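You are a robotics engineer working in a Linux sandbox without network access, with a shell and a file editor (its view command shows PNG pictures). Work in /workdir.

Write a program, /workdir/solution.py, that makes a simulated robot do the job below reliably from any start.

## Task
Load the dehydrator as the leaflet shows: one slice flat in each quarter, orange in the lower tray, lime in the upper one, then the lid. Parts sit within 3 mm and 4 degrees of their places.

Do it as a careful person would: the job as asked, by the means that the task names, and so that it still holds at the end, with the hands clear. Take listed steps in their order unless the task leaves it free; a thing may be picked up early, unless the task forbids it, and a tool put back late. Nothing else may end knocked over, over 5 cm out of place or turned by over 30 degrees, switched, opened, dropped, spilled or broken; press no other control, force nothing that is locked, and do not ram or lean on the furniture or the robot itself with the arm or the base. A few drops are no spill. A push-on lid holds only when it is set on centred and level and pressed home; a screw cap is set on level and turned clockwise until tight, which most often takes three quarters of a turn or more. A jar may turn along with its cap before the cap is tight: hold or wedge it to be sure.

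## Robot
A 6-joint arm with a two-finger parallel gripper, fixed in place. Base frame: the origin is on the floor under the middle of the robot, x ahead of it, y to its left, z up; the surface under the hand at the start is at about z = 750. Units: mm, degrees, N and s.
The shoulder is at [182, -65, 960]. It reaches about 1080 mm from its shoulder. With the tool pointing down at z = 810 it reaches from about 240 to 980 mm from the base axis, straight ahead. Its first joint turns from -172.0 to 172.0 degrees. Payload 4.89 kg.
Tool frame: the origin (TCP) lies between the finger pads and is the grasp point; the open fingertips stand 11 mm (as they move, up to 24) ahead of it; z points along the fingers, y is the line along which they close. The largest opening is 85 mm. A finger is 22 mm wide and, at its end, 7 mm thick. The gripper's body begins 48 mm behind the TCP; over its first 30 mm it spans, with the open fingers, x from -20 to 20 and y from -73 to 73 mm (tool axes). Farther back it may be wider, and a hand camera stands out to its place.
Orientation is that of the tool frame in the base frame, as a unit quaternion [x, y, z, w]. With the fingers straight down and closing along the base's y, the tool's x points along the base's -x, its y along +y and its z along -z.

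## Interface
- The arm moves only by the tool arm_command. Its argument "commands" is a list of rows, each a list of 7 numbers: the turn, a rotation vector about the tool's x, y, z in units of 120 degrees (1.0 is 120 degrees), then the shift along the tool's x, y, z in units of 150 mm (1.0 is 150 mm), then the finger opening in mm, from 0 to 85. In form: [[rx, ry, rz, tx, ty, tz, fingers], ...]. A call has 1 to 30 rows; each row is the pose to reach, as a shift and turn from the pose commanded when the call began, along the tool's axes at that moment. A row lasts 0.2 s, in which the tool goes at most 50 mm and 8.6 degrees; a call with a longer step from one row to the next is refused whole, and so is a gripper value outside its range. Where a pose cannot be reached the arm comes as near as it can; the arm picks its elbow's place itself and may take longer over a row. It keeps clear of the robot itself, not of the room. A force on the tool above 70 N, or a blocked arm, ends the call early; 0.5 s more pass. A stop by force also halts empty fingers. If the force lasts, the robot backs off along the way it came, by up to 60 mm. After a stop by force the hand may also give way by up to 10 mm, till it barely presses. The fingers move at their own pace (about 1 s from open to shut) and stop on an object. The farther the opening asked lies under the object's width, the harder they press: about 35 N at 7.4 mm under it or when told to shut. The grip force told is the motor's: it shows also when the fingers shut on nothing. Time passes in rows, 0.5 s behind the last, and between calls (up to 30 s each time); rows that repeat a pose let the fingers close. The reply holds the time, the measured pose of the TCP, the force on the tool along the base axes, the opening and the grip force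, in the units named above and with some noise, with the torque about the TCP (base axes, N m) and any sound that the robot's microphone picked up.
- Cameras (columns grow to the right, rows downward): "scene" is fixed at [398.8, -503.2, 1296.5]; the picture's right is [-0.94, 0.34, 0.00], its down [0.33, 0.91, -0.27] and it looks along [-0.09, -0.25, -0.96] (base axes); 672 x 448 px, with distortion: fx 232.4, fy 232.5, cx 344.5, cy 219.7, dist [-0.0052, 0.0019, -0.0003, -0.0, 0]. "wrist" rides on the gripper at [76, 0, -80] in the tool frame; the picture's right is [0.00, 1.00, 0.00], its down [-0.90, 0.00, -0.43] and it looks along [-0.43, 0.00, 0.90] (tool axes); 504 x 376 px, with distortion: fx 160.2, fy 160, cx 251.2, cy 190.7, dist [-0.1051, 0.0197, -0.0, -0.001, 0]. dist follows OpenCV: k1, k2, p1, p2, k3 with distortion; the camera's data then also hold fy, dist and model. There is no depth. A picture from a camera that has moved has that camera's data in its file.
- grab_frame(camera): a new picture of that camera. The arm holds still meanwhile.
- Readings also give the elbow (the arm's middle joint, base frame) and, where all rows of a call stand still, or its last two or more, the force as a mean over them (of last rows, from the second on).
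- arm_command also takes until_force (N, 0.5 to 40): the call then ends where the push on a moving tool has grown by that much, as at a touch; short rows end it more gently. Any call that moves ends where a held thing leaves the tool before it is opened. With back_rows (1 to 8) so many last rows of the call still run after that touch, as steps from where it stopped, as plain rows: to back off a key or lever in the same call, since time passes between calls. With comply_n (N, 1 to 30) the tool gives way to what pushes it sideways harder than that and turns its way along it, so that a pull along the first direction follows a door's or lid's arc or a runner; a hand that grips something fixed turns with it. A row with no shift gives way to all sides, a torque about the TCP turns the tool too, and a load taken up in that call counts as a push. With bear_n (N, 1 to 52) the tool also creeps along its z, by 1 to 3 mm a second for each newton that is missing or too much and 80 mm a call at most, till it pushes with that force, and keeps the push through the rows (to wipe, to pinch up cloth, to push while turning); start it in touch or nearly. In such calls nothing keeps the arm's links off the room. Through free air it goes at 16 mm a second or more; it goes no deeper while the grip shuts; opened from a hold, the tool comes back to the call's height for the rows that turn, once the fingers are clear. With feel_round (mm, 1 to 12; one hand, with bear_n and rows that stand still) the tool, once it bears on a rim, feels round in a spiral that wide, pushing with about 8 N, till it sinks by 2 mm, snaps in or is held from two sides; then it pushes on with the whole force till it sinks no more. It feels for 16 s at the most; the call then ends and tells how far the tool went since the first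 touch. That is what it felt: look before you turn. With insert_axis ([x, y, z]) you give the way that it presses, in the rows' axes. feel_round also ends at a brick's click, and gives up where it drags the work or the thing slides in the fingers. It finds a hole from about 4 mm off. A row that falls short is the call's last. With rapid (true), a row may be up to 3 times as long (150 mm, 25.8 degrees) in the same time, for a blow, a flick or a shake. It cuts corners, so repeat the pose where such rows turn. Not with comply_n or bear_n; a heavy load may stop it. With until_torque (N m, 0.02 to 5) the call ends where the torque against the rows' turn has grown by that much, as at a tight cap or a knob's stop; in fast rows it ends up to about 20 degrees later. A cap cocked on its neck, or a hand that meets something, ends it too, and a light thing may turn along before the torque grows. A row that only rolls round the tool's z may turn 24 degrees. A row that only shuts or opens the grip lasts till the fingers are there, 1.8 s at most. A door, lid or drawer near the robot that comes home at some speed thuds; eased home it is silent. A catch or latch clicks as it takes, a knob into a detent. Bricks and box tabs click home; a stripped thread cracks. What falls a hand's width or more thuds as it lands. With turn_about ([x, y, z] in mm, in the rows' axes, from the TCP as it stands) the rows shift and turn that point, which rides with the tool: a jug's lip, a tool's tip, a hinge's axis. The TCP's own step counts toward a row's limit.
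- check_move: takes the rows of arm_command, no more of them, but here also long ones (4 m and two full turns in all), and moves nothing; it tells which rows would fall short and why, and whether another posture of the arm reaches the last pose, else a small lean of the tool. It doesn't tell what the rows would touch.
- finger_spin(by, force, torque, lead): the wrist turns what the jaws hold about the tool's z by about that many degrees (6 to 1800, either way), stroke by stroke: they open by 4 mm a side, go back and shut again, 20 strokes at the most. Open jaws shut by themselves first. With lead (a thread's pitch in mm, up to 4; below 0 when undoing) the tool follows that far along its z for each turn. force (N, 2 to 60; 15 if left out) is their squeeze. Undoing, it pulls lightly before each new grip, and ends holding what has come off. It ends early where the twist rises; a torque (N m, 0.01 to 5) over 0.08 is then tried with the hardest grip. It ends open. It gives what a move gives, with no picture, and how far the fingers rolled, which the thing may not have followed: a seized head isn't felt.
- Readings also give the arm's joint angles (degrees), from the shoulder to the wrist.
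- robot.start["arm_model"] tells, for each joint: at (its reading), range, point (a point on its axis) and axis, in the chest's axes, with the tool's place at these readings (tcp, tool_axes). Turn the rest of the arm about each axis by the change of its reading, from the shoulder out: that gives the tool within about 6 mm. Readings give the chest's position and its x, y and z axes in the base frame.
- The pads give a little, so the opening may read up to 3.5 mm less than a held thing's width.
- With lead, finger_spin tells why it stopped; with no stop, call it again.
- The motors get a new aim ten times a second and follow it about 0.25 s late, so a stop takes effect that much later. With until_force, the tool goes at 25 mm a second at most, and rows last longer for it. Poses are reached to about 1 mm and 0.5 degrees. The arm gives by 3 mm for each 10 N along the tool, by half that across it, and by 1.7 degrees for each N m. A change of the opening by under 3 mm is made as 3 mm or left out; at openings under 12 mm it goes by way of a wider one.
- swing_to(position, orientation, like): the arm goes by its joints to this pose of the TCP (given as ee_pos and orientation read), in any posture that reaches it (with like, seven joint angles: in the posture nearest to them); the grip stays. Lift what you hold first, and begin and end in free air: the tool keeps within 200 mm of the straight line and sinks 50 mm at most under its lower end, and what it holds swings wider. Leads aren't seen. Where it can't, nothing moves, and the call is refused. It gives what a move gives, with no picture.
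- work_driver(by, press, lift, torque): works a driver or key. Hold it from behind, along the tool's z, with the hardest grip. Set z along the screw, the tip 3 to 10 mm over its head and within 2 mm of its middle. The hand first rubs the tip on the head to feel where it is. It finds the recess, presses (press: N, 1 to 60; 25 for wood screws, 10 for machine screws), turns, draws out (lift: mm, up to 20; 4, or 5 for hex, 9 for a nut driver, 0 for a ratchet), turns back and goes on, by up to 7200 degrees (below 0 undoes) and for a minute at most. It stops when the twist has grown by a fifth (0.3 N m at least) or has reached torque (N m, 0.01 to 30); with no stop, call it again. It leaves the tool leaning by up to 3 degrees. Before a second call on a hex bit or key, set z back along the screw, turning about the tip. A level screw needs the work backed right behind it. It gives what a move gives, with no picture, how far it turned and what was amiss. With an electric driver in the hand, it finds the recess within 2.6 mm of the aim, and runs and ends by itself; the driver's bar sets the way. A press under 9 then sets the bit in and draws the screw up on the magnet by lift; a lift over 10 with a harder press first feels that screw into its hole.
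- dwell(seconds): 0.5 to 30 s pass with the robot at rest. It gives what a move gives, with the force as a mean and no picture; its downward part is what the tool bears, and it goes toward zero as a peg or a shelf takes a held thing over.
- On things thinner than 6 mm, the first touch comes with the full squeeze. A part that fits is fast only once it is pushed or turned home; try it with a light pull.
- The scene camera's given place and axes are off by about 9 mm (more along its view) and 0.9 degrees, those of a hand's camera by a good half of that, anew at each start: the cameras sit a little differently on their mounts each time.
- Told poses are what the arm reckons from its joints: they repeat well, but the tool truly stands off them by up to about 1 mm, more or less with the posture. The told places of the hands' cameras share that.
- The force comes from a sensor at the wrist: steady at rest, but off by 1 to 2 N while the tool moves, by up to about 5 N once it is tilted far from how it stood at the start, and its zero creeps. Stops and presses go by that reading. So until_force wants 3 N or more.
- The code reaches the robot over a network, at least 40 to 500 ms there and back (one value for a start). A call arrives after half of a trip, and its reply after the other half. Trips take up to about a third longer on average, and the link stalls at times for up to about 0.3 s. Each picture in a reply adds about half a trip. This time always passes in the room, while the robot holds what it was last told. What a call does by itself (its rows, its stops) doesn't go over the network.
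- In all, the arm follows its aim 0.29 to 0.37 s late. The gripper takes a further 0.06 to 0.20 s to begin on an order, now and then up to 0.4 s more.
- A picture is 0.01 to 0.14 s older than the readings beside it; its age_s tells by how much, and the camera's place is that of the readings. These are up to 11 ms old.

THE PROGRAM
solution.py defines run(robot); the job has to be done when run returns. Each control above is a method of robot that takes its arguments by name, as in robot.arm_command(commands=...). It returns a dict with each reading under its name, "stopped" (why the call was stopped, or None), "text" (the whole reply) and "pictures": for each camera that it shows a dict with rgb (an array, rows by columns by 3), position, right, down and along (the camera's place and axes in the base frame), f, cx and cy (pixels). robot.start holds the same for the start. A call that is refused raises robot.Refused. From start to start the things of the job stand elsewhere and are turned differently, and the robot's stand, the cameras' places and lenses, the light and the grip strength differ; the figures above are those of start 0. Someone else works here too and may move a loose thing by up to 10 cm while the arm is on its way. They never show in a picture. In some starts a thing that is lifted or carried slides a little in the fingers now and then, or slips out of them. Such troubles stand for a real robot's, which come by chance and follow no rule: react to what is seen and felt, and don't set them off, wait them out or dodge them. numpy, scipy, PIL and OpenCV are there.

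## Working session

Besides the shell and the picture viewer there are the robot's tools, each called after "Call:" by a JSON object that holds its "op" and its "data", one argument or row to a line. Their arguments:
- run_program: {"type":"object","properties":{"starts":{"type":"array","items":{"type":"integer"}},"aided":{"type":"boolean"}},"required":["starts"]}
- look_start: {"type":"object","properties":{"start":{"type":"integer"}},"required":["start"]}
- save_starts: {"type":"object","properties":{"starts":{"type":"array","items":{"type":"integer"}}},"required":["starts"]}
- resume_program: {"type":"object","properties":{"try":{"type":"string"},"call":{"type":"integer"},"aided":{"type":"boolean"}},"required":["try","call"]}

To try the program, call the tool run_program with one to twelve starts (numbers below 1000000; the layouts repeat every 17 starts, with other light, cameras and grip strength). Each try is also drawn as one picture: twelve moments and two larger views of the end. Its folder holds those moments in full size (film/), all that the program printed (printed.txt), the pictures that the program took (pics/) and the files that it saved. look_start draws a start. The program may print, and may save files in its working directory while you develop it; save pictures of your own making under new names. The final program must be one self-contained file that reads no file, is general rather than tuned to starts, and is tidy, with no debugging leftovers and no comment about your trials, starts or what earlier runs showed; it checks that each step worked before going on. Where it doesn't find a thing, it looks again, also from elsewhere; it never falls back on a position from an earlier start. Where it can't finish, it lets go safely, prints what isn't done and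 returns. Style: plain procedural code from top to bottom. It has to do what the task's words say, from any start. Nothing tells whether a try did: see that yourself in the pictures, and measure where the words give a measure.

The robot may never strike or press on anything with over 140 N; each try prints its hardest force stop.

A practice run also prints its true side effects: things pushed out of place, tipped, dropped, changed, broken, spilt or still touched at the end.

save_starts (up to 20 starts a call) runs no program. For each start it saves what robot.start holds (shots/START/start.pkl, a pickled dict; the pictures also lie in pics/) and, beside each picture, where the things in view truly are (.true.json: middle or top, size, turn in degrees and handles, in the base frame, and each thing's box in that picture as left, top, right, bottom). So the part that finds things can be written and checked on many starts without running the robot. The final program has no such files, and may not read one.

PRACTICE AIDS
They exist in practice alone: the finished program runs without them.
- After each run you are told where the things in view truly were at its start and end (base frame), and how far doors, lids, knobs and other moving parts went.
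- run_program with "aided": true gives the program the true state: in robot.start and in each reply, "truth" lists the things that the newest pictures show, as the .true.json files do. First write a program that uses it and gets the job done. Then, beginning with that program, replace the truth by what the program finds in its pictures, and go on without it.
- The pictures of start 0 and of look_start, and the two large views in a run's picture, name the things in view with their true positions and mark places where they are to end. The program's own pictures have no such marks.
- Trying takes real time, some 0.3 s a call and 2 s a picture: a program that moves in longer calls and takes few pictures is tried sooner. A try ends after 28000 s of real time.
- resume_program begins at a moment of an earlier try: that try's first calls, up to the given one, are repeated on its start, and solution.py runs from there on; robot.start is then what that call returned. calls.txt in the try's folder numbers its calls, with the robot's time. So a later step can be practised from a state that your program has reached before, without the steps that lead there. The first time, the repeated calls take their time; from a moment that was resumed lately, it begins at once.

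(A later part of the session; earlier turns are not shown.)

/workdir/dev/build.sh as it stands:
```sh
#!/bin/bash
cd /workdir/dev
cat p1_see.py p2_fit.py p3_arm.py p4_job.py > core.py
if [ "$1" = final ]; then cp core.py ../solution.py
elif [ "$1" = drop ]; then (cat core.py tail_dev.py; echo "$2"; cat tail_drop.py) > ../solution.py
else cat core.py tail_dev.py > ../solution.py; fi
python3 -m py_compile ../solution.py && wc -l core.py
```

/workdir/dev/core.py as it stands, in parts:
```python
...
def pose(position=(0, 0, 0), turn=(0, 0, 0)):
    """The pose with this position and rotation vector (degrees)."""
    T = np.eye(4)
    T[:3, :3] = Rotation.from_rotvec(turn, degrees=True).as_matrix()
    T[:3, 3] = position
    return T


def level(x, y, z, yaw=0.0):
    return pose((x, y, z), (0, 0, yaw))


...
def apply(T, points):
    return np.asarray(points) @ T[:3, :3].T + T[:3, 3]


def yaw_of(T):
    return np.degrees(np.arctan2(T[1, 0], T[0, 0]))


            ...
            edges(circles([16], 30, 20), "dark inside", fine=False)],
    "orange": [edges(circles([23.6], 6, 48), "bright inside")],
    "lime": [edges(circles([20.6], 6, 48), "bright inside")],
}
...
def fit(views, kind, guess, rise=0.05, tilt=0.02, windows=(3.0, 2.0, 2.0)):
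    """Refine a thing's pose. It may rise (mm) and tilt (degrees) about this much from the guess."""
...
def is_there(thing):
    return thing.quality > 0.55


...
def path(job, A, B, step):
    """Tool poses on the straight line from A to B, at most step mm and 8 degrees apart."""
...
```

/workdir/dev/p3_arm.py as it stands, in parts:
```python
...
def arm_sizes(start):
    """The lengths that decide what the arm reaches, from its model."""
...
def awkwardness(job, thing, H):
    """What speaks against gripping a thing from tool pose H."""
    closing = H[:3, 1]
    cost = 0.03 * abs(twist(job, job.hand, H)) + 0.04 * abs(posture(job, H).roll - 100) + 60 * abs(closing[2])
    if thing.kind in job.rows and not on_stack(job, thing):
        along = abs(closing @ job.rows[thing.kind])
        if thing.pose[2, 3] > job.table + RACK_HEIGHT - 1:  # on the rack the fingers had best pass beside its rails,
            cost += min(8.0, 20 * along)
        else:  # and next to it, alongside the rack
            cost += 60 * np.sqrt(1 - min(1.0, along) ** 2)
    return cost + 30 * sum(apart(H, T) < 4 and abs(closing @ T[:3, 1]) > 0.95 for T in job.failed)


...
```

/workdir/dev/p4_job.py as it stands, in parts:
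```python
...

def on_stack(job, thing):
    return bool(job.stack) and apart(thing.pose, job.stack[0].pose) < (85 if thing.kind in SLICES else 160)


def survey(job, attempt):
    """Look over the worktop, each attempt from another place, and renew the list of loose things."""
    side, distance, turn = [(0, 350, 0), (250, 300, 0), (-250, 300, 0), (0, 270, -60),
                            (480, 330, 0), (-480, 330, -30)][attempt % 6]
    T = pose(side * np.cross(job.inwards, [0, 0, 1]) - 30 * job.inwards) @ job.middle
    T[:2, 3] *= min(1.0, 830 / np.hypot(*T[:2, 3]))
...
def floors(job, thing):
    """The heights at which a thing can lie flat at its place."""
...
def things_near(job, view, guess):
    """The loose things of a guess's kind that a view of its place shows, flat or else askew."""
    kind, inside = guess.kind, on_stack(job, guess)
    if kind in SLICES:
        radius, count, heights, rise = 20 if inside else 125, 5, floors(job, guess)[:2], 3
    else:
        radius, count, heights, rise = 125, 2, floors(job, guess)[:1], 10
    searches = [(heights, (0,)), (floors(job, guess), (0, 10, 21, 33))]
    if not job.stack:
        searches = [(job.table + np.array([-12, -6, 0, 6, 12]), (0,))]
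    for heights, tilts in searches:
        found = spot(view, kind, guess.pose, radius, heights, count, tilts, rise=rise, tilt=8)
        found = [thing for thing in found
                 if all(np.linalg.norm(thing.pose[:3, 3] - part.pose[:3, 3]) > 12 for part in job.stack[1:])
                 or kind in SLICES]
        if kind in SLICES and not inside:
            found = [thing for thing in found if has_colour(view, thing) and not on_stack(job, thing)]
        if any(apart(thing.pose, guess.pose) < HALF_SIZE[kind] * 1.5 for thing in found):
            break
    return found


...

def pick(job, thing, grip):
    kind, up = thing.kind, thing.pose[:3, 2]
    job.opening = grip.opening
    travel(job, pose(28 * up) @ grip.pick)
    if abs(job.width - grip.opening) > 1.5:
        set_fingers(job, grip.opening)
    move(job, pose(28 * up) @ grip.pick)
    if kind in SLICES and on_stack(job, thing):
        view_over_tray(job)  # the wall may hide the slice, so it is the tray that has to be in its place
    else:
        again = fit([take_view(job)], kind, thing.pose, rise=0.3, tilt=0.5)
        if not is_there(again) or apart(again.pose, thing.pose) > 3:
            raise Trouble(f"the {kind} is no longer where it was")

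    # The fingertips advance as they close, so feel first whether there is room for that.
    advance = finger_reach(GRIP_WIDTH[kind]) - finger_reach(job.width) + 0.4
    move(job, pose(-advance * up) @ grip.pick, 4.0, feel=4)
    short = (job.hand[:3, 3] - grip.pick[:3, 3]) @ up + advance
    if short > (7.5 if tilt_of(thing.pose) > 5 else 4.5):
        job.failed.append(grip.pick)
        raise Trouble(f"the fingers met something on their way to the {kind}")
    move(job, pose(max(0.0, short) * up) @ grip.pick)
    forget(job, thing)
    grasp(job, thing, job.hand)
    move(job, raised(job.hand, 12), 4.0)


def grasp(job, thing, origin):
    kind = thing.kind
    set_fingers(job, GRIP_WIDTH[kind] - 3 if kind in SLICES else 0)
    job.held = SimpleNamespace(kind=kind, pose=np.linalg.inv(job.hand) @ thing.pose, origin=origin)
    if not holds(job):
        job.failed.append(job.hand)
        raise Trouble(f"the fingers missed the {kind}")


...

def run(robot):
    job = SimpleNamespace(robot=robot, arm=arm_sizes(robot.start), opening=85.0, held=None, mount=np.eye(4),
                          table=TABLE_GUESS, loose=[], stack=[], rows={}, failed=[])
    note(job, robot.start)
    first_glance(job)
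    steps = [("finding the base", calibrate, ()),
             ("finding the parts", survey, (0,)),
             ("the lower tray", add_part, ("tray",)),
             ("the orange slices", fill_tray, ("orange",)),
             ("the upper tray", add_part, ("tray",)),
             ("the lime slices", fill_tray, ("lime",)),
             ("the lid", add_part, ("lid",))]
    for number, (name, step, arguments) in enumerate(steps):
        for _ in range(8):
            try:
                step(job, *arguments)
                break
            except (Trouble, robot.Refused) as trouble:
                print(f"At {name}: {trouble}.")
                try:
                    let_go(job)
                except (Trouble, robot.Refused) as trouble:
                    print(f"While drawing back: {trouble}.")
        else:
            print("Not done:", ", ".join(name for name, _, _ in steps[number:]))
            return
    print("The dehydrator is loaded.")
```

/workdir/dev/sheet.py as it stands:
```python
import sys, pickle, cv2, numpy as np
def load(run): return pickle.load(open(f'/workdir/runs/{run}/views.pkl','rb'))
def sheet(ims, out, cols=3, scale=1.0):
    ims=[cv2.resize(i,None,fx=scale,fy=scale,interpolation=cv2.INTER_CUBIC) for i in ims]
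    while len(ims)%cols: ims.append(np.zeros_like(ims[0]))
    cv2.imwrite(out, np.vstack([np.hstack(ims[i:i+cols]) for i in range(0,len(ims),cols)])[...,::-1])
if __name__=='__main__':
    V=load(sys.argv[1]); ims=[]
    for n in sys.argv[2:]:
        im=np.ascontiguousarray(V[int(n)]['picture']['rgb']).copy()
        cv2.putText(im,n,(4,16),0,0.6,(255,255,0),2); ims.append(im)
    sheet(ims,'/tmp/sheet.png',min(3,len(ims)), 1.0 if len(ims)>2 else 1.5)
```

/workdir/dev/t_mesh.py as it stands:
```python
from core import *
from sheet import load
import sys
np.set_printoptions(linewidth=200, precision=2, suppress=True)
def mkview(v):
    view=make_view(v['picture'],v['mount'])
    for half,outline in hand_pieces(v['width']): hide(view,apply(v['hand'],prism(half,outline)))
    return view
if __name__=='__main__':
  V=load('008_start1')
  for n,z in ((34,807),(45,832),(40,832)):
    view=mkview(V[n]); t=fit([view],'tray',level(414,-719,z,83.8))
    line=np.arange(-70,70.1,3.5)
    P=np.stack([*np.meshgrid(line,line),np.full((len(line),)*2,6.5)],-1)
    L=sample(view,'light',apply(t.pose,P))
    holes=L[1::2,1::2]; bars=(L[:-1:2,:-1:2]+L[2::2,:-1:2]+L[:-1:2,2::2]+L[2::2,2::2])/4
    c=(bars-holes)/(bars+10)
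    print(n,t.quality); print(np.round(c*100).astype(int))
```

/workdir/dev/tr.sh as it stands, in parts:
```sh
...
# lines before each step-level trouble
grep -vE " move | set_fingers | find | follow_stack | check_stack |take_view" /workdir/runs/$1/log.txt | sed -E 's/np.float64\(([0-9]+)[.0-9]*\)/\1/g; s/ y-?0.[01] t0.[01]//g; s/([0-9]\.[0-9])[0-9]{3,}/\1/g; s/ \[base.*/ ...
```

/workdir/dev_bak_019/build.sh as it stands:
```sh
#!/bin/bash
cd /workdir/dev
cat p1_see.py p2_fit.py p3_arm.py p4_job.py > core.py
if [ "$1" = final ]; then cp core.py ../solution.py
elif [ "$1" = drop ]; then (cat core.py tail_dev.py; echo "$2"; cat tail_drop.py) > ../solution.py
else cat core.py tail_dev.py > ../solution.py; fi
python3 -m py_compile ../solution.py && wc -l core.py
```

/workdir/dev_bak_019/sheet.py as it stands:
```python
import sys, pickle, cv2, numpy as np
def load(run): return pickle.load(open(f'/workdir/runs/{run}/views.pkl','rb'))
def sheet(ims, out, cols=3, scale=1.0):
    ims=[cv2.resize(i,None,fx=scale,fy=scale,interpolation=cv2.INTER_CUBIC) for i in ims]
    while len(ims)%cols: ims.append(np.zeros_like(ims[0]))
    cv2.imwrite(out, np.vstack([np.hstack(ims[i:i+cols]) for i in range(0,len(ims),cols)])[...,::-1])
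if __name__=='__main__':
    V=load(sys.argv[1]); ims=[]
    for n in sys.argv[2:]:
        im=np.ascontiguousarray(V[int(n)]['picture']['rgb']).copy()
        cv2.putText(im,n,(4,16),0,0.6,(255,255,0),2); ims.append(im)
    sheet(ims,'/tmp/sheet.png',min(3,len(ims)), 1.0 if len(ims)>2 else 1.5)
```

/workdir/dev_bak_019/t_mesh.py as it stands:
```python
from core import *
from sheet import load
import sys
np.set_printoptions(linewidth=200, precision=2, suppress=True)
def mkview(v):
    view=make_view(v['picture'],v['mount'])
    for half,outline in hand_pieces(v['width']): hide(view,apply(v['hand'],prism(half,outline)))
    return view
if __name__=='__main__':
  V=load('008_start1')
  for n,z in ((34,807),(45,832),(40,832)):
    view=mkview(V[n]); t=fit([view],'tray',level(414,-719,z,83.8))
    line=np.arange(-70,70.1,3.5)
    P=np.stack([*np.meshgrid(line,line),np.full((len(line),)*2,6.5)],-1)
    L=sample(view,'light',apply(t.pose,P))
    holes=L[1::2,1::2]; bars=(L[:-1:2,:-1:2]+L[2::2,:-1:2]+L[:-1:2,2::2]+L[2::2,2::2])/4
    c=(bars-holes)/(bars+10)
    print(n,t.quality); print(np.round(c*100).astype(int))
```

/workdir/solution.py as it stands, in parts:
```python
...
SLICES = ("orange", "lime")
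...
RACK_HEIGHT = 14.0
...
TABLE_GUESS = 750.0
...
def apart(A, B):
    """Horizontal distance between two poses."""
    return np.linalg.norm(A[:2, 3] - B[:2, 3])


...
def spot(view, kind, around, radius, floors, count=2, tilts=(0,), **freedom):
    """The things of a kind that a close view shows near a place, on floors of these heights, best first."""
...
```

View /workdir/runs/020_start10/film.png

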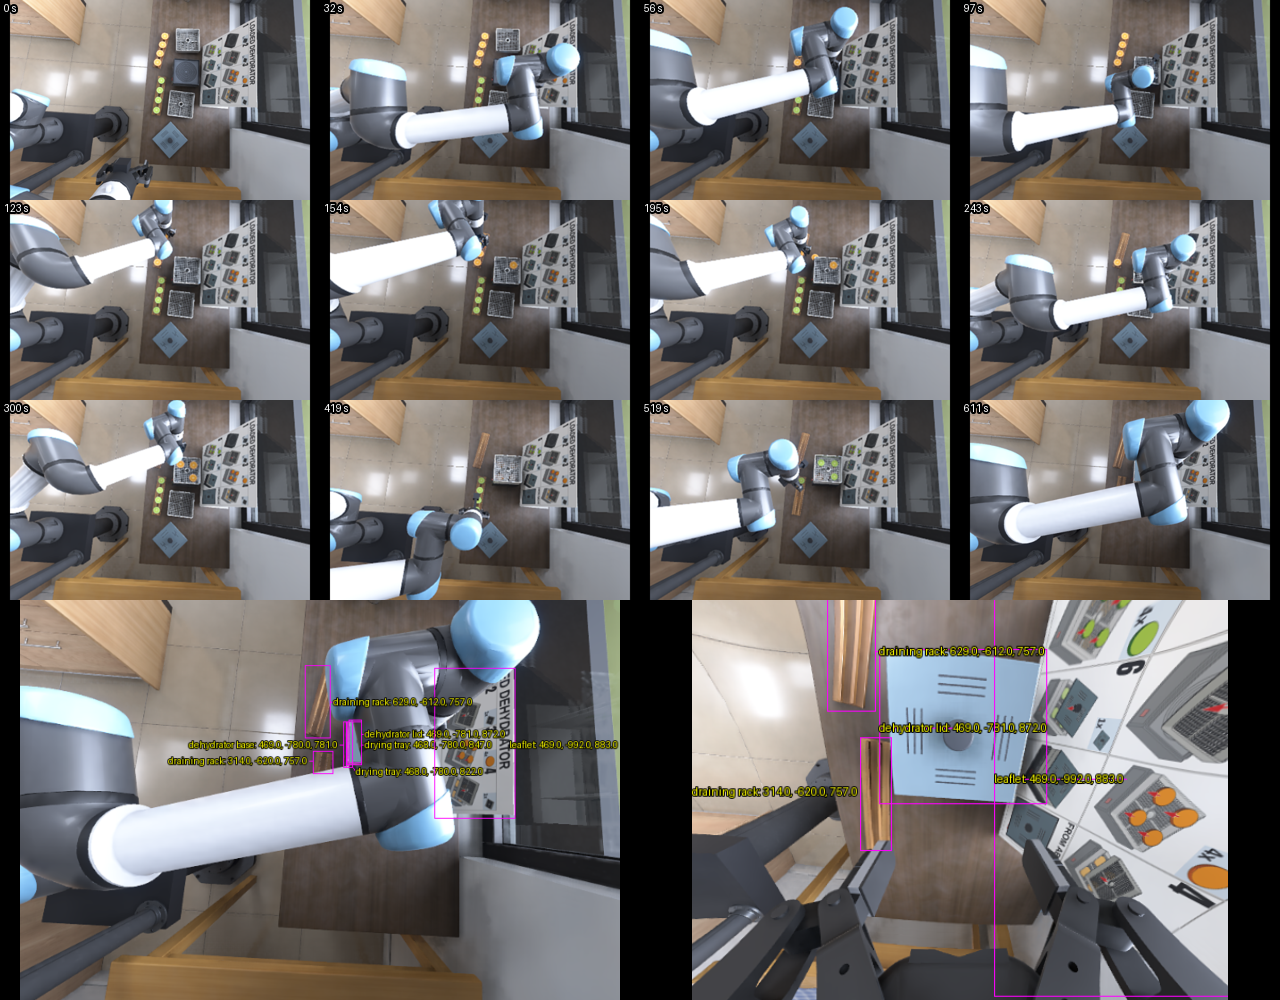

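```bash
cd /workdir/dev; grep -E "TRUTH|check_slices|calibrate|add_part" ../runs/020_start7/log.txt | sed -E 's/np.float64\(([0-9]+)[.0-9]*\)/\1/g; s/ y-?0.[01] t0.[01]//g; s/([0-9]\.[0-9])[0-9]{3,}/\1/g' | grep -vE "^\[[0-9]+ [0-9]+s\] TRUTH \[\('(rack|leaflet)" | cut -c1-250 | tail -42; grep " spot " ../runs/020_start7/log.txt | tail -12 | cut -c1-200
```

```text
[37 63s] add_part [tray] TROUBLE the tray was dropped on purpose
[41 68s] TRUTH [('tray', 547, -763, 765, -179, 0)]
[54 86s] add_part [tray] TROUBLE the tray was dropped on purpose
[58 90s] TRUTH [('tray', 398, -768, 827, 180, 0)]
[68 102s] TRUTH [('tray', 327, -769, 844, -176, 0)]
[74 110s] TRUTH [('tray', 328, -769, 822, -175, 0)]
[74 110s] add_part [tray] -> None 
[76 111s] check_slices [orange] -> [[(291.3,-812.8,813.8 y4.8 t0.0) (284.4,-731.1,813.8 y4.8 t0.0) (373.0,-805.9,813.8 y4.8 t0.0) (366.1,-724.2,813.8 y4.8 t0.0)] []] [base(328.6,-768.7,749.8 y4.7 t0.0)q0.97 tray(328.8,-768.4,806.8 y4.9 t0.0)q0.96]
[90 131s] TRUTH [('orange', 372, -806, 862, 139, 0)]
[94 137s] TRUTH [('orange', 372, -806, 817, 139, 0)]
[98 142s] check_slices [orange] -> [[(291.4,-812.9,813.8 y4.8 t0.0) (284.5,-731.2,813.8 y4.8 t0.0) (366.2,-724.3,813.8 y4.8 t0.0)] []] [base(328.6,-768.7,749.8 y4.7 t0.0)q0.97 tray(329.0,-768.5,806.8 y4.9 t0.0)q0.96]
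[112 162s] TRUTH [('orange', 291, -814, 864, -90, 1)]
[116 167s] TRUTH [('orange', 290, -813, 817, -89, 0)]
[120 172s] check_slices [orange] -> [[(284.5,-731.1,813.8 y4.8 t0.0) (366.2,-724.2,813.8 y4.8 t0.0)] []] [base(328.6,-768.7,749.8 y4.7 t0.0)q0.97 tray(329.1,-768.3,806.8 y5.0 t0.0)q0.96]
[134 189s] TRUTH [('orange', 365, -725, 863, -50, 1)]
[138 194s] TRUTH [('orange', 365, -724, 817, -50, 0)]
[142 199s] check_slices [orange] -> [[(284.5,-731.2,813.8 y4.8 t0.0)] []] [base(328.6,-768.7,749.8 y4.7 t0.0)q0.97 tray(329.0,-768.5,806.8 y5.0 t0.0)q0.96]
[156 218s] TRUTH [('orange', 284, -733, 862, -26, 1)]
[160 223s] TRUTH [('orange', 373, -806, 817, 139, 0), ('orange', 284, -732, 817, -26, 0)]
[164 228s] check_slices [orange] -> [[] []] [base(328.6,-768.7,749.8 y4.7 t0.0)q0.97 tray(329.0,-768.4,806.8 y5.0 t0.0)q0.96]
[179 250s] add_part [tray] TROUBLE the tray was dropped on purpose
[183 254s] TRUTH [('tray', 100, -786, 765, -171, 0)]
[195 272s] TRUTH [('tray', 328, -769, 870, -175, 0)]
[201 280s] TRUTH [('orange', 372, -807, 817, 139, 0), ('orange', 283, -732, 817, -26, 0), ('tray', 327, -769, 847, -176, 0)]
[201 280s] add_part [tray] -> None 
[203 282s] check_slices [lime] -> [[(290.9,-812.6,838.8 y4.6 t0.0) (284.3,-730.9,838.8 y4.6 t0.0) (372.7,-806.0,838.8 y4.6 t0.0) (366.1,-724.3,838.8 y4.6 t0.0)] []] [base(328.6,-768.7,749.8 y4.7 t0.0)q0.97 tray(329.2,-768.3,806.8 y5.0 t0.0)q0.96 tray
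[217 300s] TRUTH [('lime', 372, -807, 886, -103, 0)]
[221 306s] TRUTH [('lime', 372, -807, 842, -103, 0)]
[227 312s] TRUTH [('lime', 370, -807, 842, -103, 0)]
[231 317s] check_slices [lime] -> [[(290.9,-812.9,838.8 y4.6 t0.0) (284.3,-731.1,838.8 y4.6 t0.0) (366.1,-724.6,838.8 y4.6 t0.0)] []] [base(328.6,-768.7,749.8 y4.7 t0.0)q0.97 tray(329.2,-768.3,806.8 y5.0 t0.0)q0.96 tray(328.4,-768.8,831.8 y4.5 t0.0)q
[245 335s] TRUTH [('lime', 291, -812, 886, -138, 0)]
[249 341s] TRUTH [('lime', 289, -813, 842, -139, 0)]
[253 346s] check_slices [lime] -> [[(284.4,-731.0,838.8 y4.6 t0.0) (366.1,-724.4,838.8 y4.6 t0.0)] []] [base(328.6,-768.7,749.8 y4.7 t0.0)q0.97 tray(329.2,-768.3,806.8 y5.0 t0.0)q0.96 tray(328.5,-768.5,831.8 y4.5 t0.0)q0.95]
[267 363s] TRUTH [('lime', 366, -724, 887, 177, 0)]
[271 368s] TRUTH [('lime', 364, -726, 842, 177, 0)]
[275 372s] check_slices [lime] -> [[(284.3,-731.3,838.8 y4.6 t0.0)] []] [base(328.6,-768.7,749.8 y4.7 t0.0)q0.97 tray(329.2,-768.3,806.8 y5.0 t0.0)q0.96 tray(328.2,-769.2,831.8 y4.5 t0.0)q0.95]
[289 392s] TRUTH [('lime', 283, -732, 883, 167, 0)]
[293 398s] TRUTH [('lime', 283, -732, 842, 167, 0)]
[297 403s] check_slices [lime] -> [[] []] [base(328.6,-768.7,749.8 y4.7 t0.0)q0.97 tray(329.2,-768.3,806.8 y5.0 t0.0)q0.96 tray(328.1,-768.7,831.8 y4.5 t0.0)q0.95]
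[311 426s] TRUTH [('lid', 327, -769, 894, 95, 0)]
[317 434s] TRUTH [('tray', 327, -769, 847, -175, 0), ('lime', 284, -732, 842, 167, 0), ('lime', 290, -814, 842, -139, 0), ('lid', 328, -770, 872, 95, 0)]
[317 434s] add_part [lid] -> None 
[275 372s] spot [lime (328.2,-769.2,856.3 y4.5 t0.0) 14 [856.3] 1] -> [] 
[275 372s] spot [lime (289.7,-814.3,838.8 y0.0 t0.0) 15 [838.8] 1] -> [lime(290.5,-813.1,838.9 y-0.0 t0.0)q1.00] 
[275 372s] spot [lime (373.4,-807.7,838.8 y0.0 t0.0) 15 [838.8] 1] -> [lime(371.0,-806.7,838.9 y0.0 t0.1)q0.96] 
[275 372s] spot [lime (366.8,-724.0,838.8 y0.0 t0.0) 15 [838.8] 1] -> [lime(365.0,-725.3,838.9 y0.0 t0.0)q0.98] 
[277 374s] spot [lime (304.5,-621.1,763.9 y-0.0 t3.2) 125 [763.8 749.8] 5 [0]] -> [lime(304.5,-621.9,764.4 y-0.0 t4.5)q1.00] 
[297 403s] spot [lime (328.1,-768.7,856.3 y4.5 t0.0) 14 [856.3] 1] -> [] 
[297 403s] spot [lime (289.6,-813.9,838.8 y0.0 t0.0) 15 [838.8] 1] -> [lime(290.3,-812.8,838.9 y-0.0 t0.0)q0.98] 
[297 403s] spot [lime (373.3,-807.2,838.8 y0.0 t0.0) 15 [838.8] 1] -> [lime(371.1,-806.4,838.9 y0.0 t0.1)q0.98] 
[297 403s] spot [lime (282.9,-730.2,838.8 y0.0 t0.0) 15 [838.8] 1] -> [lime(284.4,-731.3,838.9 y-0.0 t0.0)q1.00] 
[297 403s] spot [lime (366.6,-723.5,838.8 y0.0 t0.0) 15 [838.8] 1] -> [lime(364.9,-725.3,838.9 y-0.0 t0.0)q1.00] 
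[301 407s] spot [lid (-128.3,-714.9,749.8 y60.0 t0.0) 125 [749.8] 2 [0]] -> [lid(-129.6,-714.4,750.0 y61.0 t0.2)q1.00] 
[317 434s] spot [lid (328.6,-768.7,856.8 y4.6 t0.0) 125 [856.8] 2 [0]] -> [lid(329.0,-769.0,856.8 y4.6 t0.2)q1.00] 
```

```bash
cd /workdir/dev; cat t_place.py; sed -n '/^\[217 /,/^\[231 /p' ../runs/020_start7/log.txt | grep -v TRUTH | cut -c1-200
```

```text
import re,glob,sys,numpy as np
rows=[]
P=r'\(([-\d.]+),([-\d.]+),([-\d.]+) y([-\d.]+) t([-\d.]+)\)'
for f in sorted(sum([glob.glob('/workdir/runs/%s_start*/log.txt'%r) for r in sys.argv[1:]],[])):
    pend=None
    for l in open(f):
        if '] move ' in l and 'feel' in l: g,a=[np.array(x,float) for x in re.findall(P,l)]
        if '] see_in_hand' in l: inh=np.array(re.search(r'in hand \[(.*)\]',l).group(1).split(),float)
        if '] put_slice' in l and 'TROUBLE' not in l:
            t,h=[np.array(x,float) for x in re.findall(P,l)]; pend=(t,h,g,a,inh)
        if pend and re.search(r'\] spot \[(orange|lime).* 15 ',l):
            m=re.findall(P,l.split('->')[1])
            if m:
                s=np.array(m[0],float); t,h,g,a,inh=pend
                if np.hypot(*(s-t)[:2])<10:
                    c,sn=np.cos(np.radians(h[3])),np.sin(np.radians(h[3])); R=np.array([[c,sn],[-sn,c]])
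                    rows.append([int(re.search(r'start(\d+)',f).group(1)),'lime' in l,*(R@(s-t)[:2]),*(R@(a-g)[:2]),a[2]-g[2]-4,*inh,h[4]]); pend=None
R=np.array(rows,float); np.set_printoptions(linewidth=200,precision=2,suppress=True)
print(len(R),'cols: start lime ex ey armx army gap inx iny inz lean'); print(R.mean(0)); print(R.std(0))
print('norm q',np.quantile(np.hypot(R[:,2],R[:,3]),[.5,.9,.97,1]))
print(R[np.hypot(R[:,2],R[:,3])>1.55])
print(np.corrcoef(R[:,1:].T)[1:3])
for s in np.unique(R[:,0]): print(int(s),R[R[:,0]==s][:,[2,3,6,7,8]].mean(0),end='; ')
[217 300s] take_view [] -> view56 
[217 300s] see_in_hand [view56] -> None lime(372.9,-806.0,883.2 y-30.6 t0.7) in hand [-0.  -1.5 20.3]
[218 302s] move [(371.7,-807.2,889.1 y-40.4 t0.0) 10.0] -> False at (371.1,-807.4,889.4 y-40.4 t0.3) w42.4 F7.6
[219 305s] move [(371.7,-807.2,849.1 y-40.4 t0.0) 3.0] -> True at (372.4,-807.1,861.4 y-40.4 t0.2) w42.4 F8.4 feel
[220 306s] set_fingers [48.5] -> None 
[221 306s] take_view [] -> view57 
[222 307s] set_fingers [41.0] -> None 
[223 308s] move [(372.4,-807.2,865.6 y-40.4 t0.2) 4.0] -> False at (372.4,-807.0,865.3 y-40.4 t0.2) w42.4 F8.7
[224 309s] move [(371.0,-807.1,865.6 y-40.4 t0.2) 4.0] -> False at (370.5,-807.3,866.2 y-40.4 t0.2) w42.4 F9.3
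[225 311s] move [(371.0,-807.1,850.6 y-40.4 t0.2) 3.0] -> True at (370.2,-807.3,861.6 y-40.4 t0.3) w42.4 F9.3 feel
[226 312s] set_fingers [48.5] -> None 
[227 312s] take_view [] -> view58 
[228 314s] move [(370.2,-807.3,889.7 y-40.4 t0.3) 7.0] -> False at (370.4,-807.1,889.7 y-40.4 t0.3) w49.1 F0.0
[228 314s] put_slice [(372.7,-806.0,838.8 y4.6 t0.0) (372.7,-806.0,858.8 y-40.4 t0.0)] -> None 
[229 316s] move [(370.4,-807.1,903.9 y-40.4 t0.3) 45.0] -> False at (370.3,-807.2,903.3 y-40.4 t0.3) w85.2 F0.1
[230 317s] move [(280.9,-727.8,966.8 y-40.4 t0.0) 45.0] -> False at (281.3,-727.8,967.3 y-40.3 t0.3) w85.2 F0.2
[231 317s] take_view [] -> view59 
```

```bash
cd /workdir/dev; cat > t_rel.py <<'E'
# collect (post-release view, tray pose, target, later top-view measure)
from core import *
from sheet import load
import re,glob,sys,os,pickle
P=r'\(([-\d.]+),([-\d.]+),([-\d.]+) y([-\d.]+) t([-\d.]+)\)'
out=[]
for f in sorted(sum([glob.glob('/workdir/runs/%s_start*/log.txt'%r) for r in sys.argv[1:]],[])):
    d=os.path.dirname(f)
    if not os.path.exists(d+'/views.pkl'): continue
    V=load(os.path.basename(d)); pend=None
    for l in open(f):
        m=re.search(r'take_view \[\] -> view(\d+)',l)
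        if m: n=int(m[1])
        if '] see_in_hand' in l: nh=n
        if '] check_stack' in l and 'TROUBLE' not in l: top=np.array(re.findall(P,l)[-1],float); ntop=n
        if '] put_slice' in l and 'TROUBLE' not in l and V[n]['held'] is None:
            t,h=[np.array(x,float) for x in re.findall(P,l)]; pend=(t,top.copy(),n,nh)
        if pend and re.search(r'\] spot \[(orange|lime).* 15 ',l):
            m=re.findall(P,l.split('->')[1])
            if m:
                s=np.array(m[0],float); t,top0,k,nh0=pend
                if np.hypot(*(s-t)[:2])<10:
                    out.append(dict(run=os.path.basename(d),n=k,kind='lime' if 'lime' in l else 'orange',view=V[k],hover=V[nh0],topview=V[ntop],top0=top0,top1=top.copy(),target=t,seen=s)); pend=None
print(len(out)); pickle.dump(out,open('/tmp/rel.pkl','wb'))
E
python3 t_rel.py 015 016 018 020; cat > t_rel2.py <<'E'
from core import *
import core,pickle
from t_mesh import mkview
D=pickle.load(open('/tmp/rel.pkl','rb'))
np.set_printoptions(linewidth=200,precision=2,suppress=True)
R=[]
for d in D:
    top=level(*d['top0'][:4]); top1=level(*d['top1'][:4]); target=level(*d['target'][:4]); H=d['view']['hand']
    ref=apply(top@np.linalg.inv(top1),d['seen'][:3])
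    row=[]
    for corr in (0,1):
        view=mkview(d['view']); tray=fit([view],'tray',top,rise=1.5)
        if corr and is_there(tray): view.camera=top@np.linalg.inv(tray.pose)@view.camera
        t=fit([view],d['kind'],target,windows=(4.,2.,2.))
        e=(t.pose[:3,3]-ref)@level(0,0,0,yaw_of(H))[:3,:3]
        row+=[e[0],e[1],t.quality]
    R.append([d['kind']=='lime',*row,tray.quality,tray.pose[2,3]-top[2,3]])
    if np.hypot(*row[3:5])>1.1: print(d['run'],d['n'],np.array(R[-1]))
R=np.array(R,float)
for k in (0,1): print(k,R[R[:,0]==k].mean(0),R[R[:,0]==k].std(0))
E
python3 t_rel2.py
```

```text
160
020_start16 68 [ 1.    0.12 -0.28  0.98  1.09  0.34  0.98  0.66  0.42]
020_start35 35 [ 0.    0.71 -0.27  0.69  1.1  -0.25  0.69  0.56  0.25]
020_start35 80 [ 1.    0.38 -0.39  0.82  1.19 -0.46  0.8   0.6   0.24]
020_start35 86 [ 1.    0.89 -0.    0.87  1.18 -0.2   0.87  0.66  0.44]
0 [ 0.   -0.01 -0.2   0.78  0.31 -0.14  0.78  0.72  0.25] [0.   0.4  0.39 0.11 0.24 0.31 0.11 0.09 0.39]
1 [ 1.    0.3  -0.09  0.92  0.63 -0.02  0.92  0.75  0.25] [0.   0.3  0.32 0.06 0.23 0.25 0.06 0.11 0.4 ]
```

```bash
cd /workdir/dev; cat > t_rel3.py <<'E'
from core import *
import pickle
D=pickle.load(open('/tmp/rel.pkl','rb'))
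np.set_printoptions(linewidth=200,precision=2,suppress=True)
R=[]
for d in D:
    tr=d['topview']['truth']; s=d['seen'][:3]
    sl=min([t for t in tr if d['kind'] in t['name']],key=lambda t:np.linalg.norm(np.array(t['centre'])-s))
    ty=min([t for t in tr if 'tray' in t['name']],key=lambda t:np.linalg.norm(np.array(t['centre'])-d['top1'][:3]-[0,0,15]))
    e=(s-d['top1'][:3])-(np.array(sl['centre'])-ty['centre']); e[2]=0
    rot=lambda v:level(0,0,0,yaw_of(v['hand']))[:3,:3]
    out=(s-d['top1'][:3])*[1,1,0]; out/=np.linalg.norm(out)
    err=(s-d['target'][:3])*[1,1,0]
    R.append([d['kind']=='lime',*(e@rot(d['topview']))[:2],e@out,*(err@rot(d['view']))[:2],np.linalg.norm(err)])
R=np.array(R,float)
for k in (0,1): print(k,R[R[:,0]==k].mean(0),R[R[:,0]==k].std(0))
print(np.quantile(R[:,-1],[.5,.9,.97,1]))
E
python3 t_rel3.py
```

```text
0 [ 0.   -0.03  0.03  0.03 -0.   -0.05  0.59] [0.   0.45 0.45 0.45 0.43 0.5  0.3 ]
1 [ 1.   -0.14  0.17  0.02 -0.43 -0.26  0.75] [0.   0.42 0.41 0.41 0.48 0.47 0.39]
[0.6  1.17 1.42 1.66]
```

```bash
cd /workdir/dev; sed -i 's/circles(\[23.6\], 6, 48)/circles([23.6], 5.8, 48)/; s/circles(\[20.6\], 6, 48)/circles([20.6], 5.3, 48)/' p1_see.py; ./build.sh; python3 t_rel2.py; awk 'length>120{print FILENAME": "FNR": "length}' p?_*.py; python3 -m pyflakes core.py 2>&1 | head
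```

```text
1178 core.py
0 [ 0.   -0.17 -0.2   0.78  0.15 -0.15  0.78  0.72  0.25] [0.   0.41 0.39 0.11 0.24 0.31 0.11 0.09 0.39]
1 [ 1.   -0.22 -0.09  0.92  0.11 -0.01  0.92  0.75  0.25] [0.   0.3  0.32 0.06 0.23 0.25 0.06 0.11 0.4 ]
python3.13: No module named pyflakes
```

```bash
cd /workdir/dev; python3 - <<'E'
def sub(f,a,b):
    s=open(f).read(); assert s.count(a)==1,(f,a,s.count(a)); open(f,'w').write(s.replace(a,b))
sub('p3_arm.py','''        along = abs(closing @ job.rows[thing.kind])
        if thing.pose[2, 3] > job.table + RACK_HEIGHT - 1:  # on the rack the fingers had best pass beside its rails,
            cost += min(8.0, 20 * along)
        else:  # and next to it, alongside the rack
            cost += 60 * np.sqrt(1 - min(1.0, along) ** 2)
''','''        # To miss the rack, the fingers close across it for a slice on it, and along it for a slice beside it.
        along = min(1.0, abs(closing @ job.rows[thing.kind]))
        on_rack = thing.pose[2, 3] > job.table + RACK_HEIGHT - 1
        cost += min(8.0, 20 * along) if on_rack else 60 * np.sqrt(1 - along ** 2)
''')
sub('p4_job.py','''        radius, count, heights, rise = 20 if inside else 125, 5, floors(job, guess)[:2], 3
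    else:
        radius, count, heights, rise = 125, 2, floors(job, guess)[:1], 10
    searches = [(heights, (0,)), (floors(job, guess), (0, 10, 21, 33))]
    if not job.stack:
        searches = [(job.table + np.array([-12, -6, 0, 6, 12]), (0,))]
    for heights, tilts in searches:
        found = spot(view, kind, guess.pose, radius, heights, count, tilts, rise=rise, tilt=8)
        found = [thing for thing in found
                 if all(np.linalg.norm(thing.pose[:3, 3] - part.pose[:3, 3]) > 12 for part in job.stack[1:])
                 or kind in SLICES]
        if kind in SLICES and not inside:
''','''        radius, count, rise, likely = 20 if inside else 125, 5, 3, floors(job, guess)[:2]
    else:
        radius, count, rise, likely = 125, 2, 10, floors(job, guess)[:1]
    searches = [(likely, (0,)), (floors(job, guess), (0, 10, 21, 33))]
    if not job.stack:  # the worktop's height has not been felt yet
        searches = [(job.table + np.array([-12, -6, 0, 6, 12]), (0,))]
    for heights, tilts in searches:
        found = spot(view, kind, guess.pose, radius, heights, count, tilts, rise=rise, tilt=8)
        if kind not in SLICES:
            found = [thing for thing in found if not is_stacked(job, thing)]
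        elif not inside:
''')
sub('p4_job.py','''def on_stack(job, thing):
    return bool(job.stack) and apart(thing.pose, job.stack[0].pose) < (85 if thing.kind in SLICES else 160)
''','''def on_stack(job, thing):
    """Whether a thing lies on or in the dehydrator."""
    return bool(job.stack) and apart(thing.pose, job.stack[0].pose) < (85 if thing.kind in SLICES else 160)


def is_stacked(job, thing):
    """Whether a thing is one of the parts that have been fitted already."""
    return any(np.linalg.norm(thing.pose[:3, 3] - part.pose[:3, 3]) < 12 for part in job.stack[1:])
''')
sub('p4_job.py','''def pick(job, thing, grip):
''','''def pick(job, thing, grip):
    """Take a thing with the planned grip, after a last look at it, and lift it a little."""
''')
sub('p4_job.py','''def grasp(job, thing, origin):
''','''def grasp(job, thing, origin):
    """Close the fingers on a thing, gently on a slice. In case of trouble it goes back to tool pose origin."""
''')
sub('p4_job.py','''def run(robot):
    job = SimpleNamespace(robot=robot, arm=arm_sizes(robot.start), opening=85.0, held=None, mount=np.eye(4),
                          table=TABLE_GUESS, loose=[], stack=[], rows={}, failed=[])
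''','''def run(robot):
    job = SimpleNamespace(robot=robot, arm=arm_sizes(robot.start), opening=85.0, table=TABLE_GUESS,
                          mount=np.eye(4),  # correction of the hand camera's told pose
                          held=None,  # what the fingers hold, with its pose in the tool frame
                          stack=[],  # the base and the parts fitted on it
                          loose=[],  # the other things seen
                          rows={},  # the direction of each rack
                          failed=[])  # grips that did not work
''')
E
./build.sh final; awk 'length>120{print FILENAME": "FNR": "length}' p?_*.py; python3 - <<'E'
import ast,re
s=open('/workdir/solution.py').read(); t=ast.parse(s)
names=[n.name for n in t.body if isinstance(n,ast.FunctionDef)]+[x.id for n in t.body if isinstance(n,ast.Assign) for x in n.targets]
print('unused:',[n for n in names if len(re.findall(r'\b'+n+r'\b',s))<2])
print(re.findall(r'open\(|truth|pickle|start \d|trial',s))
E
ls ../runs/020_start7/pics | tail -4; cat ../runs/020_start7/pics/$(ls ../runs/020_start7/pics | grep json | tail -1) | head -c 900; tail -5 ../runs/020_start7/calls.txt
```

```text
1189 core.py
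unused: ['run']
[]
353_wrist.json
353_wrist.png
359_wrist.json
359_wrist.png
{"position": [344.1, -766.9, 1078.6], "right": [0.0865, -0.9963, 0.0011], "down": [-0.8991, -0.0776, 0.4309], "along": [-0.4292, -0.0382, -0.9024], "f": 160.2, "cx": 251.2, "cy": 190.7, "fy": 160.0, "dist": [-0.1051, 0.0197, -0.0, -0.001, 0], "model": "radial", "age_s": 0.051}313 430.0 s arm_command
314 431.3 s arm_command
315 433.0 s arm_command
316 434.5 s arm_command
317 434.5 s grab_frame
```

Call:
{"op": "run_program", "data": {
  "starts": [37,38,39,40,41,42]
}}

```text
start 37: the program ran to its end; ended at 372 s after 277 calls; force stops 0; side effects: none; picture: runs/021_start37/film.png
truly, at the start (base frame, mm): dehydrator base middle [435.0, -732.0, 781.0], turned 176.0 degrees; drying tray middle [678.0, -705.0, 765.0], turned 98.0 degrees; orange slice middle [651.0, -546.0, 767.0], turned 179.0 degrees; orange slice middle [586.0, -545.0, 767.0], turned -141.0 degrees; orange slice middle [521.0, -544.0, 767.0], turned -101.0 degrees; orange slice middle [456.0, -543.0, 767.0], turned -61.0 degrees; drying tray middle [219.0, -720.0, 765.0], turned 172.0 degrees; lime slice middle [354.0, -566.0, 767.0], turned -178.0 degrees; lime slice middle [289.0, -569.0, 767.0], turned -138.0 degrees; lime slice middle [224.0, -571.0, 767.0], turned -98.0 degrees; lime slice middle [159.0, -573.0, 767.0], turned -58.0 degrees; dehydrator lid middle [-2.0, -708.0, 765.0], turned -36.0 degrees; draining rack middle [257.0, -570.0, 757.0], turned -178.0 degrees
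truly, at the end (base frame, mm): dehydrator base middle [435.0, -732.0, 781.0], turned 176.0 degrees; drying tray middle [435.0, -734.0, 822.0], turned 86.0 degrees; drying tray middle [435.0, -734.0, 847.0], turned 176.0 degrees; dehydrator lid middle [435.0, -734.0, 872.0], turned -4.0 degrees; leaflet middle [417.0, -945.0, 883.0], turned 180.0 degrees; draining rack middle [257.0, -570.0, 757.0], turned -178.0 degrees; draining rack middle [553.0, -544.0, 757.0], turned 179.0 degrees
The dehydrator is loaded.

start 38: the program ran to its end; ended at 440 s after 276 calls; force stops 0; side effects: none; picture: runs/021_start38/film.png
truly, at the start (base frame, mm): dehydrator base middle [407.0, -724.0, 781.0], turned -179.0 degrees; drying tray middle [609.0, -744.0, 765.0], turned 178.0 degrees; orange slice middle [718.0, -572.0, 767.0], turned -180.0 degrees; orange slice middle [653.0, -572.0, 767.0], turned -140.0 degrees; orange slice middle [588.0, -572.0, 767.0], turned -100.0 degrees; orange slice middle [523.0, -572.0, 767.0], turned -60.0 degrees; drying tray middle [186.0, -724.0, 765.0], turned -175.0 degrees; lime slice middle [418.0, -585.0, 767.0], turned 169.0 degrees; lime slice middle [355.0, -572.0, 767.0], turned -151.0 degrees; lime slice middle [291.0, -560.0, 767.0], turned -111.0 degrees; lime slice middle [227.0, -547.0, 767.0], turned -71.0 degrees; dehydrator lid middle [-13.0, -744.0, 765.0], turned 93.0 degrees; draining rack middle [323.0, -566.0, 757.0], turned 169.0 degrees; draining rack middle [620.0, -572.0, 757.0], turned -180.0 degrees
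truly, at the end (base frame, mm): dehydrator base middle [407.0, -724.0, 781.0], turned -179.0 degrees; drying tray middle [407.0, -725.0, 822.0], turned -179.0 degrees; drying tray middle [407.0, -725.0, 847.0], turned -179.0 degrees; dehydrator lid middle [407.0, -724.0, 872.0], turned 91.0 degrees; draining rack middle [318.0, -563.0, 757.0], turned 169.0 degrees; leaflet middle [441.0, -941.0, 883.0], turned -179.0 degrees; draining rack middle [620.0, -572.0, 757.0], turned -180.0 degrees
At the lower tray: the tray is no longer where it was.
The dehydrator is loaded.

start 39: the program ran to its end; ended at 440 s after 278 calls; force stops 0; side effects: none; picture: runs/021_start39/film.png
truly, at the start (base frame, mm): dehydrator base middle [416.0, -728.0, 781.0], turned -179.0 degrees; drying tray middle [618.0, -723.0, 765.0], turned -178.0 degrees; orange slice middle [714.0, -539.0, 767.0], turned -174.0 degrees; orange slice middle [649.0, -546.0, 767.0], turned -134.0 degrees; orange slice middle [585.0, -552.0, 767.0], turned -94.0 degrees; orange slice middle [520.0, -559.0, 767.0], turned -54.0 degrees; drying tray middle [225.0, -720.0, 765.0], turned 180.0 degrees; lime slice middle [333.0, -586.0, 767.0], turned 170.0 degrees; lime slice middle [269.0, -575.0, 767.0], turned -150.0 degrees; lime slice middle [205.0, -564.0, 767.0], turned -110.0 degrees; lime slice middle [141.0, -553.0, 767.0], turned -70.0 degrees; dehydrator lid middle [-16.0, -797.0, 765.0], turned 66.0 degrees; tea towel middle [-511.0, -561.0, 911.0], its own corners [[-745.0, -896.0, 911.0], [-282.0, -892.0, 912.0], [-274.0, -230.0, 911.0], [-737.0, -235.0, 911.0]], 100% lying open
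truly, at the end (base frame, mm): dehydrator base middle [416.0, -728.0, 781.0], turned -179.0 degrees; drying tray middle [416.0, -729.0, 822.0], turned -180.0 degrees; drying tray middle [415.0, -729.0, 847.0], turned -179.0 degrees; dehydrator lid middle [416.0, -729.0, 872.0], turned 91.0 degrees; leaflet middle [395.0, -939.0, 883.0], turned 178.0 degrees; draining rack middle [237.0, -570.0, 757.0], turned 170.0 degrees; draining rack middle [617.0, -549.0, 757.0], turned -174.0 degrees
At the lid: the lid is no longer where it was.
The dehydrator is loaded.

start 40: the program ran to its end; ended at 402 s after 294 calls; force stops 0; side effects: none; picture: runs/021_start40/film.png
truly, at the start (base frame, mm): dehydrator base middle [436.0, -715.0, 781.0], turned 178.0 degrees; drying tray middle [640.0, -722.0, 765.0], turned 178.0 degrees; orange slice middle [649.0, -548.0, 767.0], turned -172.0 degrees; orange slice middle [585.0, -557.0, 767.0], turned -132.0 degrees; orange slice middle [521.0, -566.0, 767.0], turned -92.0 degrees; orange slice middle [456.0, -575.0, 767.0], turned -52.0 degrees; drying tray middle [238.0, -695.0, 765.0], turned -172.0 degrees; lime slice middle [361.0, -559.0, 767.0], turned 180.0 degrees; lime slice middle [296.0, -559.0, 767.0], turned -140.0 degrees; lime slice middle [231.0, -559.0, 767.0], turned -100.0 degrees; lime slice middle [166.0, -559.0, 767.0], turned -60.0 degrees; dehydrator lid middle [5.0, -641.0, 765.0], turned 55.0 degrees
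truly, at the end (base frame, mm): dehydrator base middle [436.0, -715.0, 781.0], turned 178.0 degrees; drying tray middle [436.0, -717.0, 822.0], turned 178.0 degrees; drying tray middle [436.0, -717.0, 847.0], turned 178.0 degrees; dehydrator lid middle [436.0, -717.0, 872.0], turned 88.0 degrees; leaflet middle [393.0, -931.0, 883.0], turned -179.0 degrees; draining rack middle [263.0, -558.0, 757.0], turned -180.0 degrees; draining rack middle [552.0, -561.0, 757.0], turned -172.0 degrees
The dehydrator is loaded.

start 41: the program ran to its end; ended at 378 s after 262 calls; force stops 0; side effects: none; picture: runs/021_start41/film.png
truly, at the start (base frame, mm): dehydrator base middle [328.0, -768.0, 781.0], turned -175.0 degrees; drying tray middle [563.0, -767.0, 765.0], turned -179.0 degrees; orange slice middle [597.0, -591.0, 767.0], turned -175.0 degrees; orange slice middle [532.0, -597.0, 767.0], turned -135.0 degrees; orange slice middle [467.0, -602.0, 767.0], turned -95.0 degrees; orange slice middle [402.0, -608.0, 767.0], turned -55.0 degrees; drying tray middle [95.0, -777.0, 765.0], turned -171.0 degrees; lime slice middle [303.0, -622.0, 767.0], turned 168.0 degrees; lime slice middle [240.0, -608.0, 767.0], turned -152.0 degrees; lime slice middle [177.0, -594.0, 767.0], turned -112.0 degrees; lime slice middle [113.0, -580.0, 767.0], turned -72.0 degrees; dehydrator lid middle [-131.0, -715.0, 765.0], turned 61.0 degrees; draining rack middle [208.0, -601.0, 757.0], turned 168.0 degrees
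truly, at the end (base frame, mm): dehydrator base middle [328.0, -768.0, 781.0], turned -175.0 degrees; drying tray middle [327.0, -770.0, 822.0], turned -175.0 degrees; drying tray middle [327.0, -770.0, 847.0], turned -175.0 degrees; dehydrator lid middle [327.0, -771.0, 872.0], turned 95.0 degrees; leaflet middle [243.0, -989.0, 883.0], turned -180.0 degrees; draining rack middle [208.0, -601.0, 757.0], turned 168.0 degrees; draining rack middle [499.0, -600.0, 757.0], turned -175.0 degrees
The dehydrator is loaded.

start 42: the program ran to its end; ended at 436 s after 281 calls; force stops 0; side effects: none; picture: runs/021_start42/film.png
truly, at the start (base frame, mm): dehydrator base middle [445.0, -731.0, 781.0], turned 174.0 degrees; drying tray middle [707.0, -710.0, 765.0], turned 95.0 degrees; orange slice middle [703.0, -558.0, 767.0], turned 179.0 degrees; orange slice middle [638.0, -557.0, 767.0], turned -141.0 degrees; orange slice middle [573.0, -556.0, 767.0], turned -101.0 degrees; orange slice middle [508.0, -554.0, 767.0], turned -61.0 degrees; drying tray middle [199.0, -708.0, 765.0], turned 10.0 degrees; lime slice middle [361.0, -563.0, 767.0], turned 179.0 degrees; lime slice middle [296.0, -562.0, 767.0], turned -141.0 degrees; lime slice middle [231.0, -560.0, 767.0], turned -101.0 degrees; lime slice middle [166.0, -559.0, 767.0], turned -61.0 degrees; dehydrator lid middle [-39.0, -682.0, 765.0], turned -158.0 degrees; draining rack middle [263.0, -561.0, 757.0], turned 179.0 degrees; draining rack middle [605.0, -556.0, 757.0], turned 179.0 degrees
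truly, at the end (base frame, mm): dehydrator base middle [445.0, -731.0, 781.0], turned 174.0 degrees; drying tray middle [445.0, -731.0, 822.0], turned 84.0 degrees; drying tray middle [445.0, -732.0, 847.0], turned -6.0 degrees; dehydrator lid middle [445.0, -732.0, 872.0], turned 174.0 degrees; leaflet middle [420.0, -941.0, 883.0], turned 180.0 degrees; draining rack middle [263.0, -561.0, 757.0], turned 179.0 degrees; draining rack middle [605.0, -556.0, 757.0], turned 179.0 degrees
At the upper tray: the tray is no longer where it was.
The dehydrator is loaded.
```

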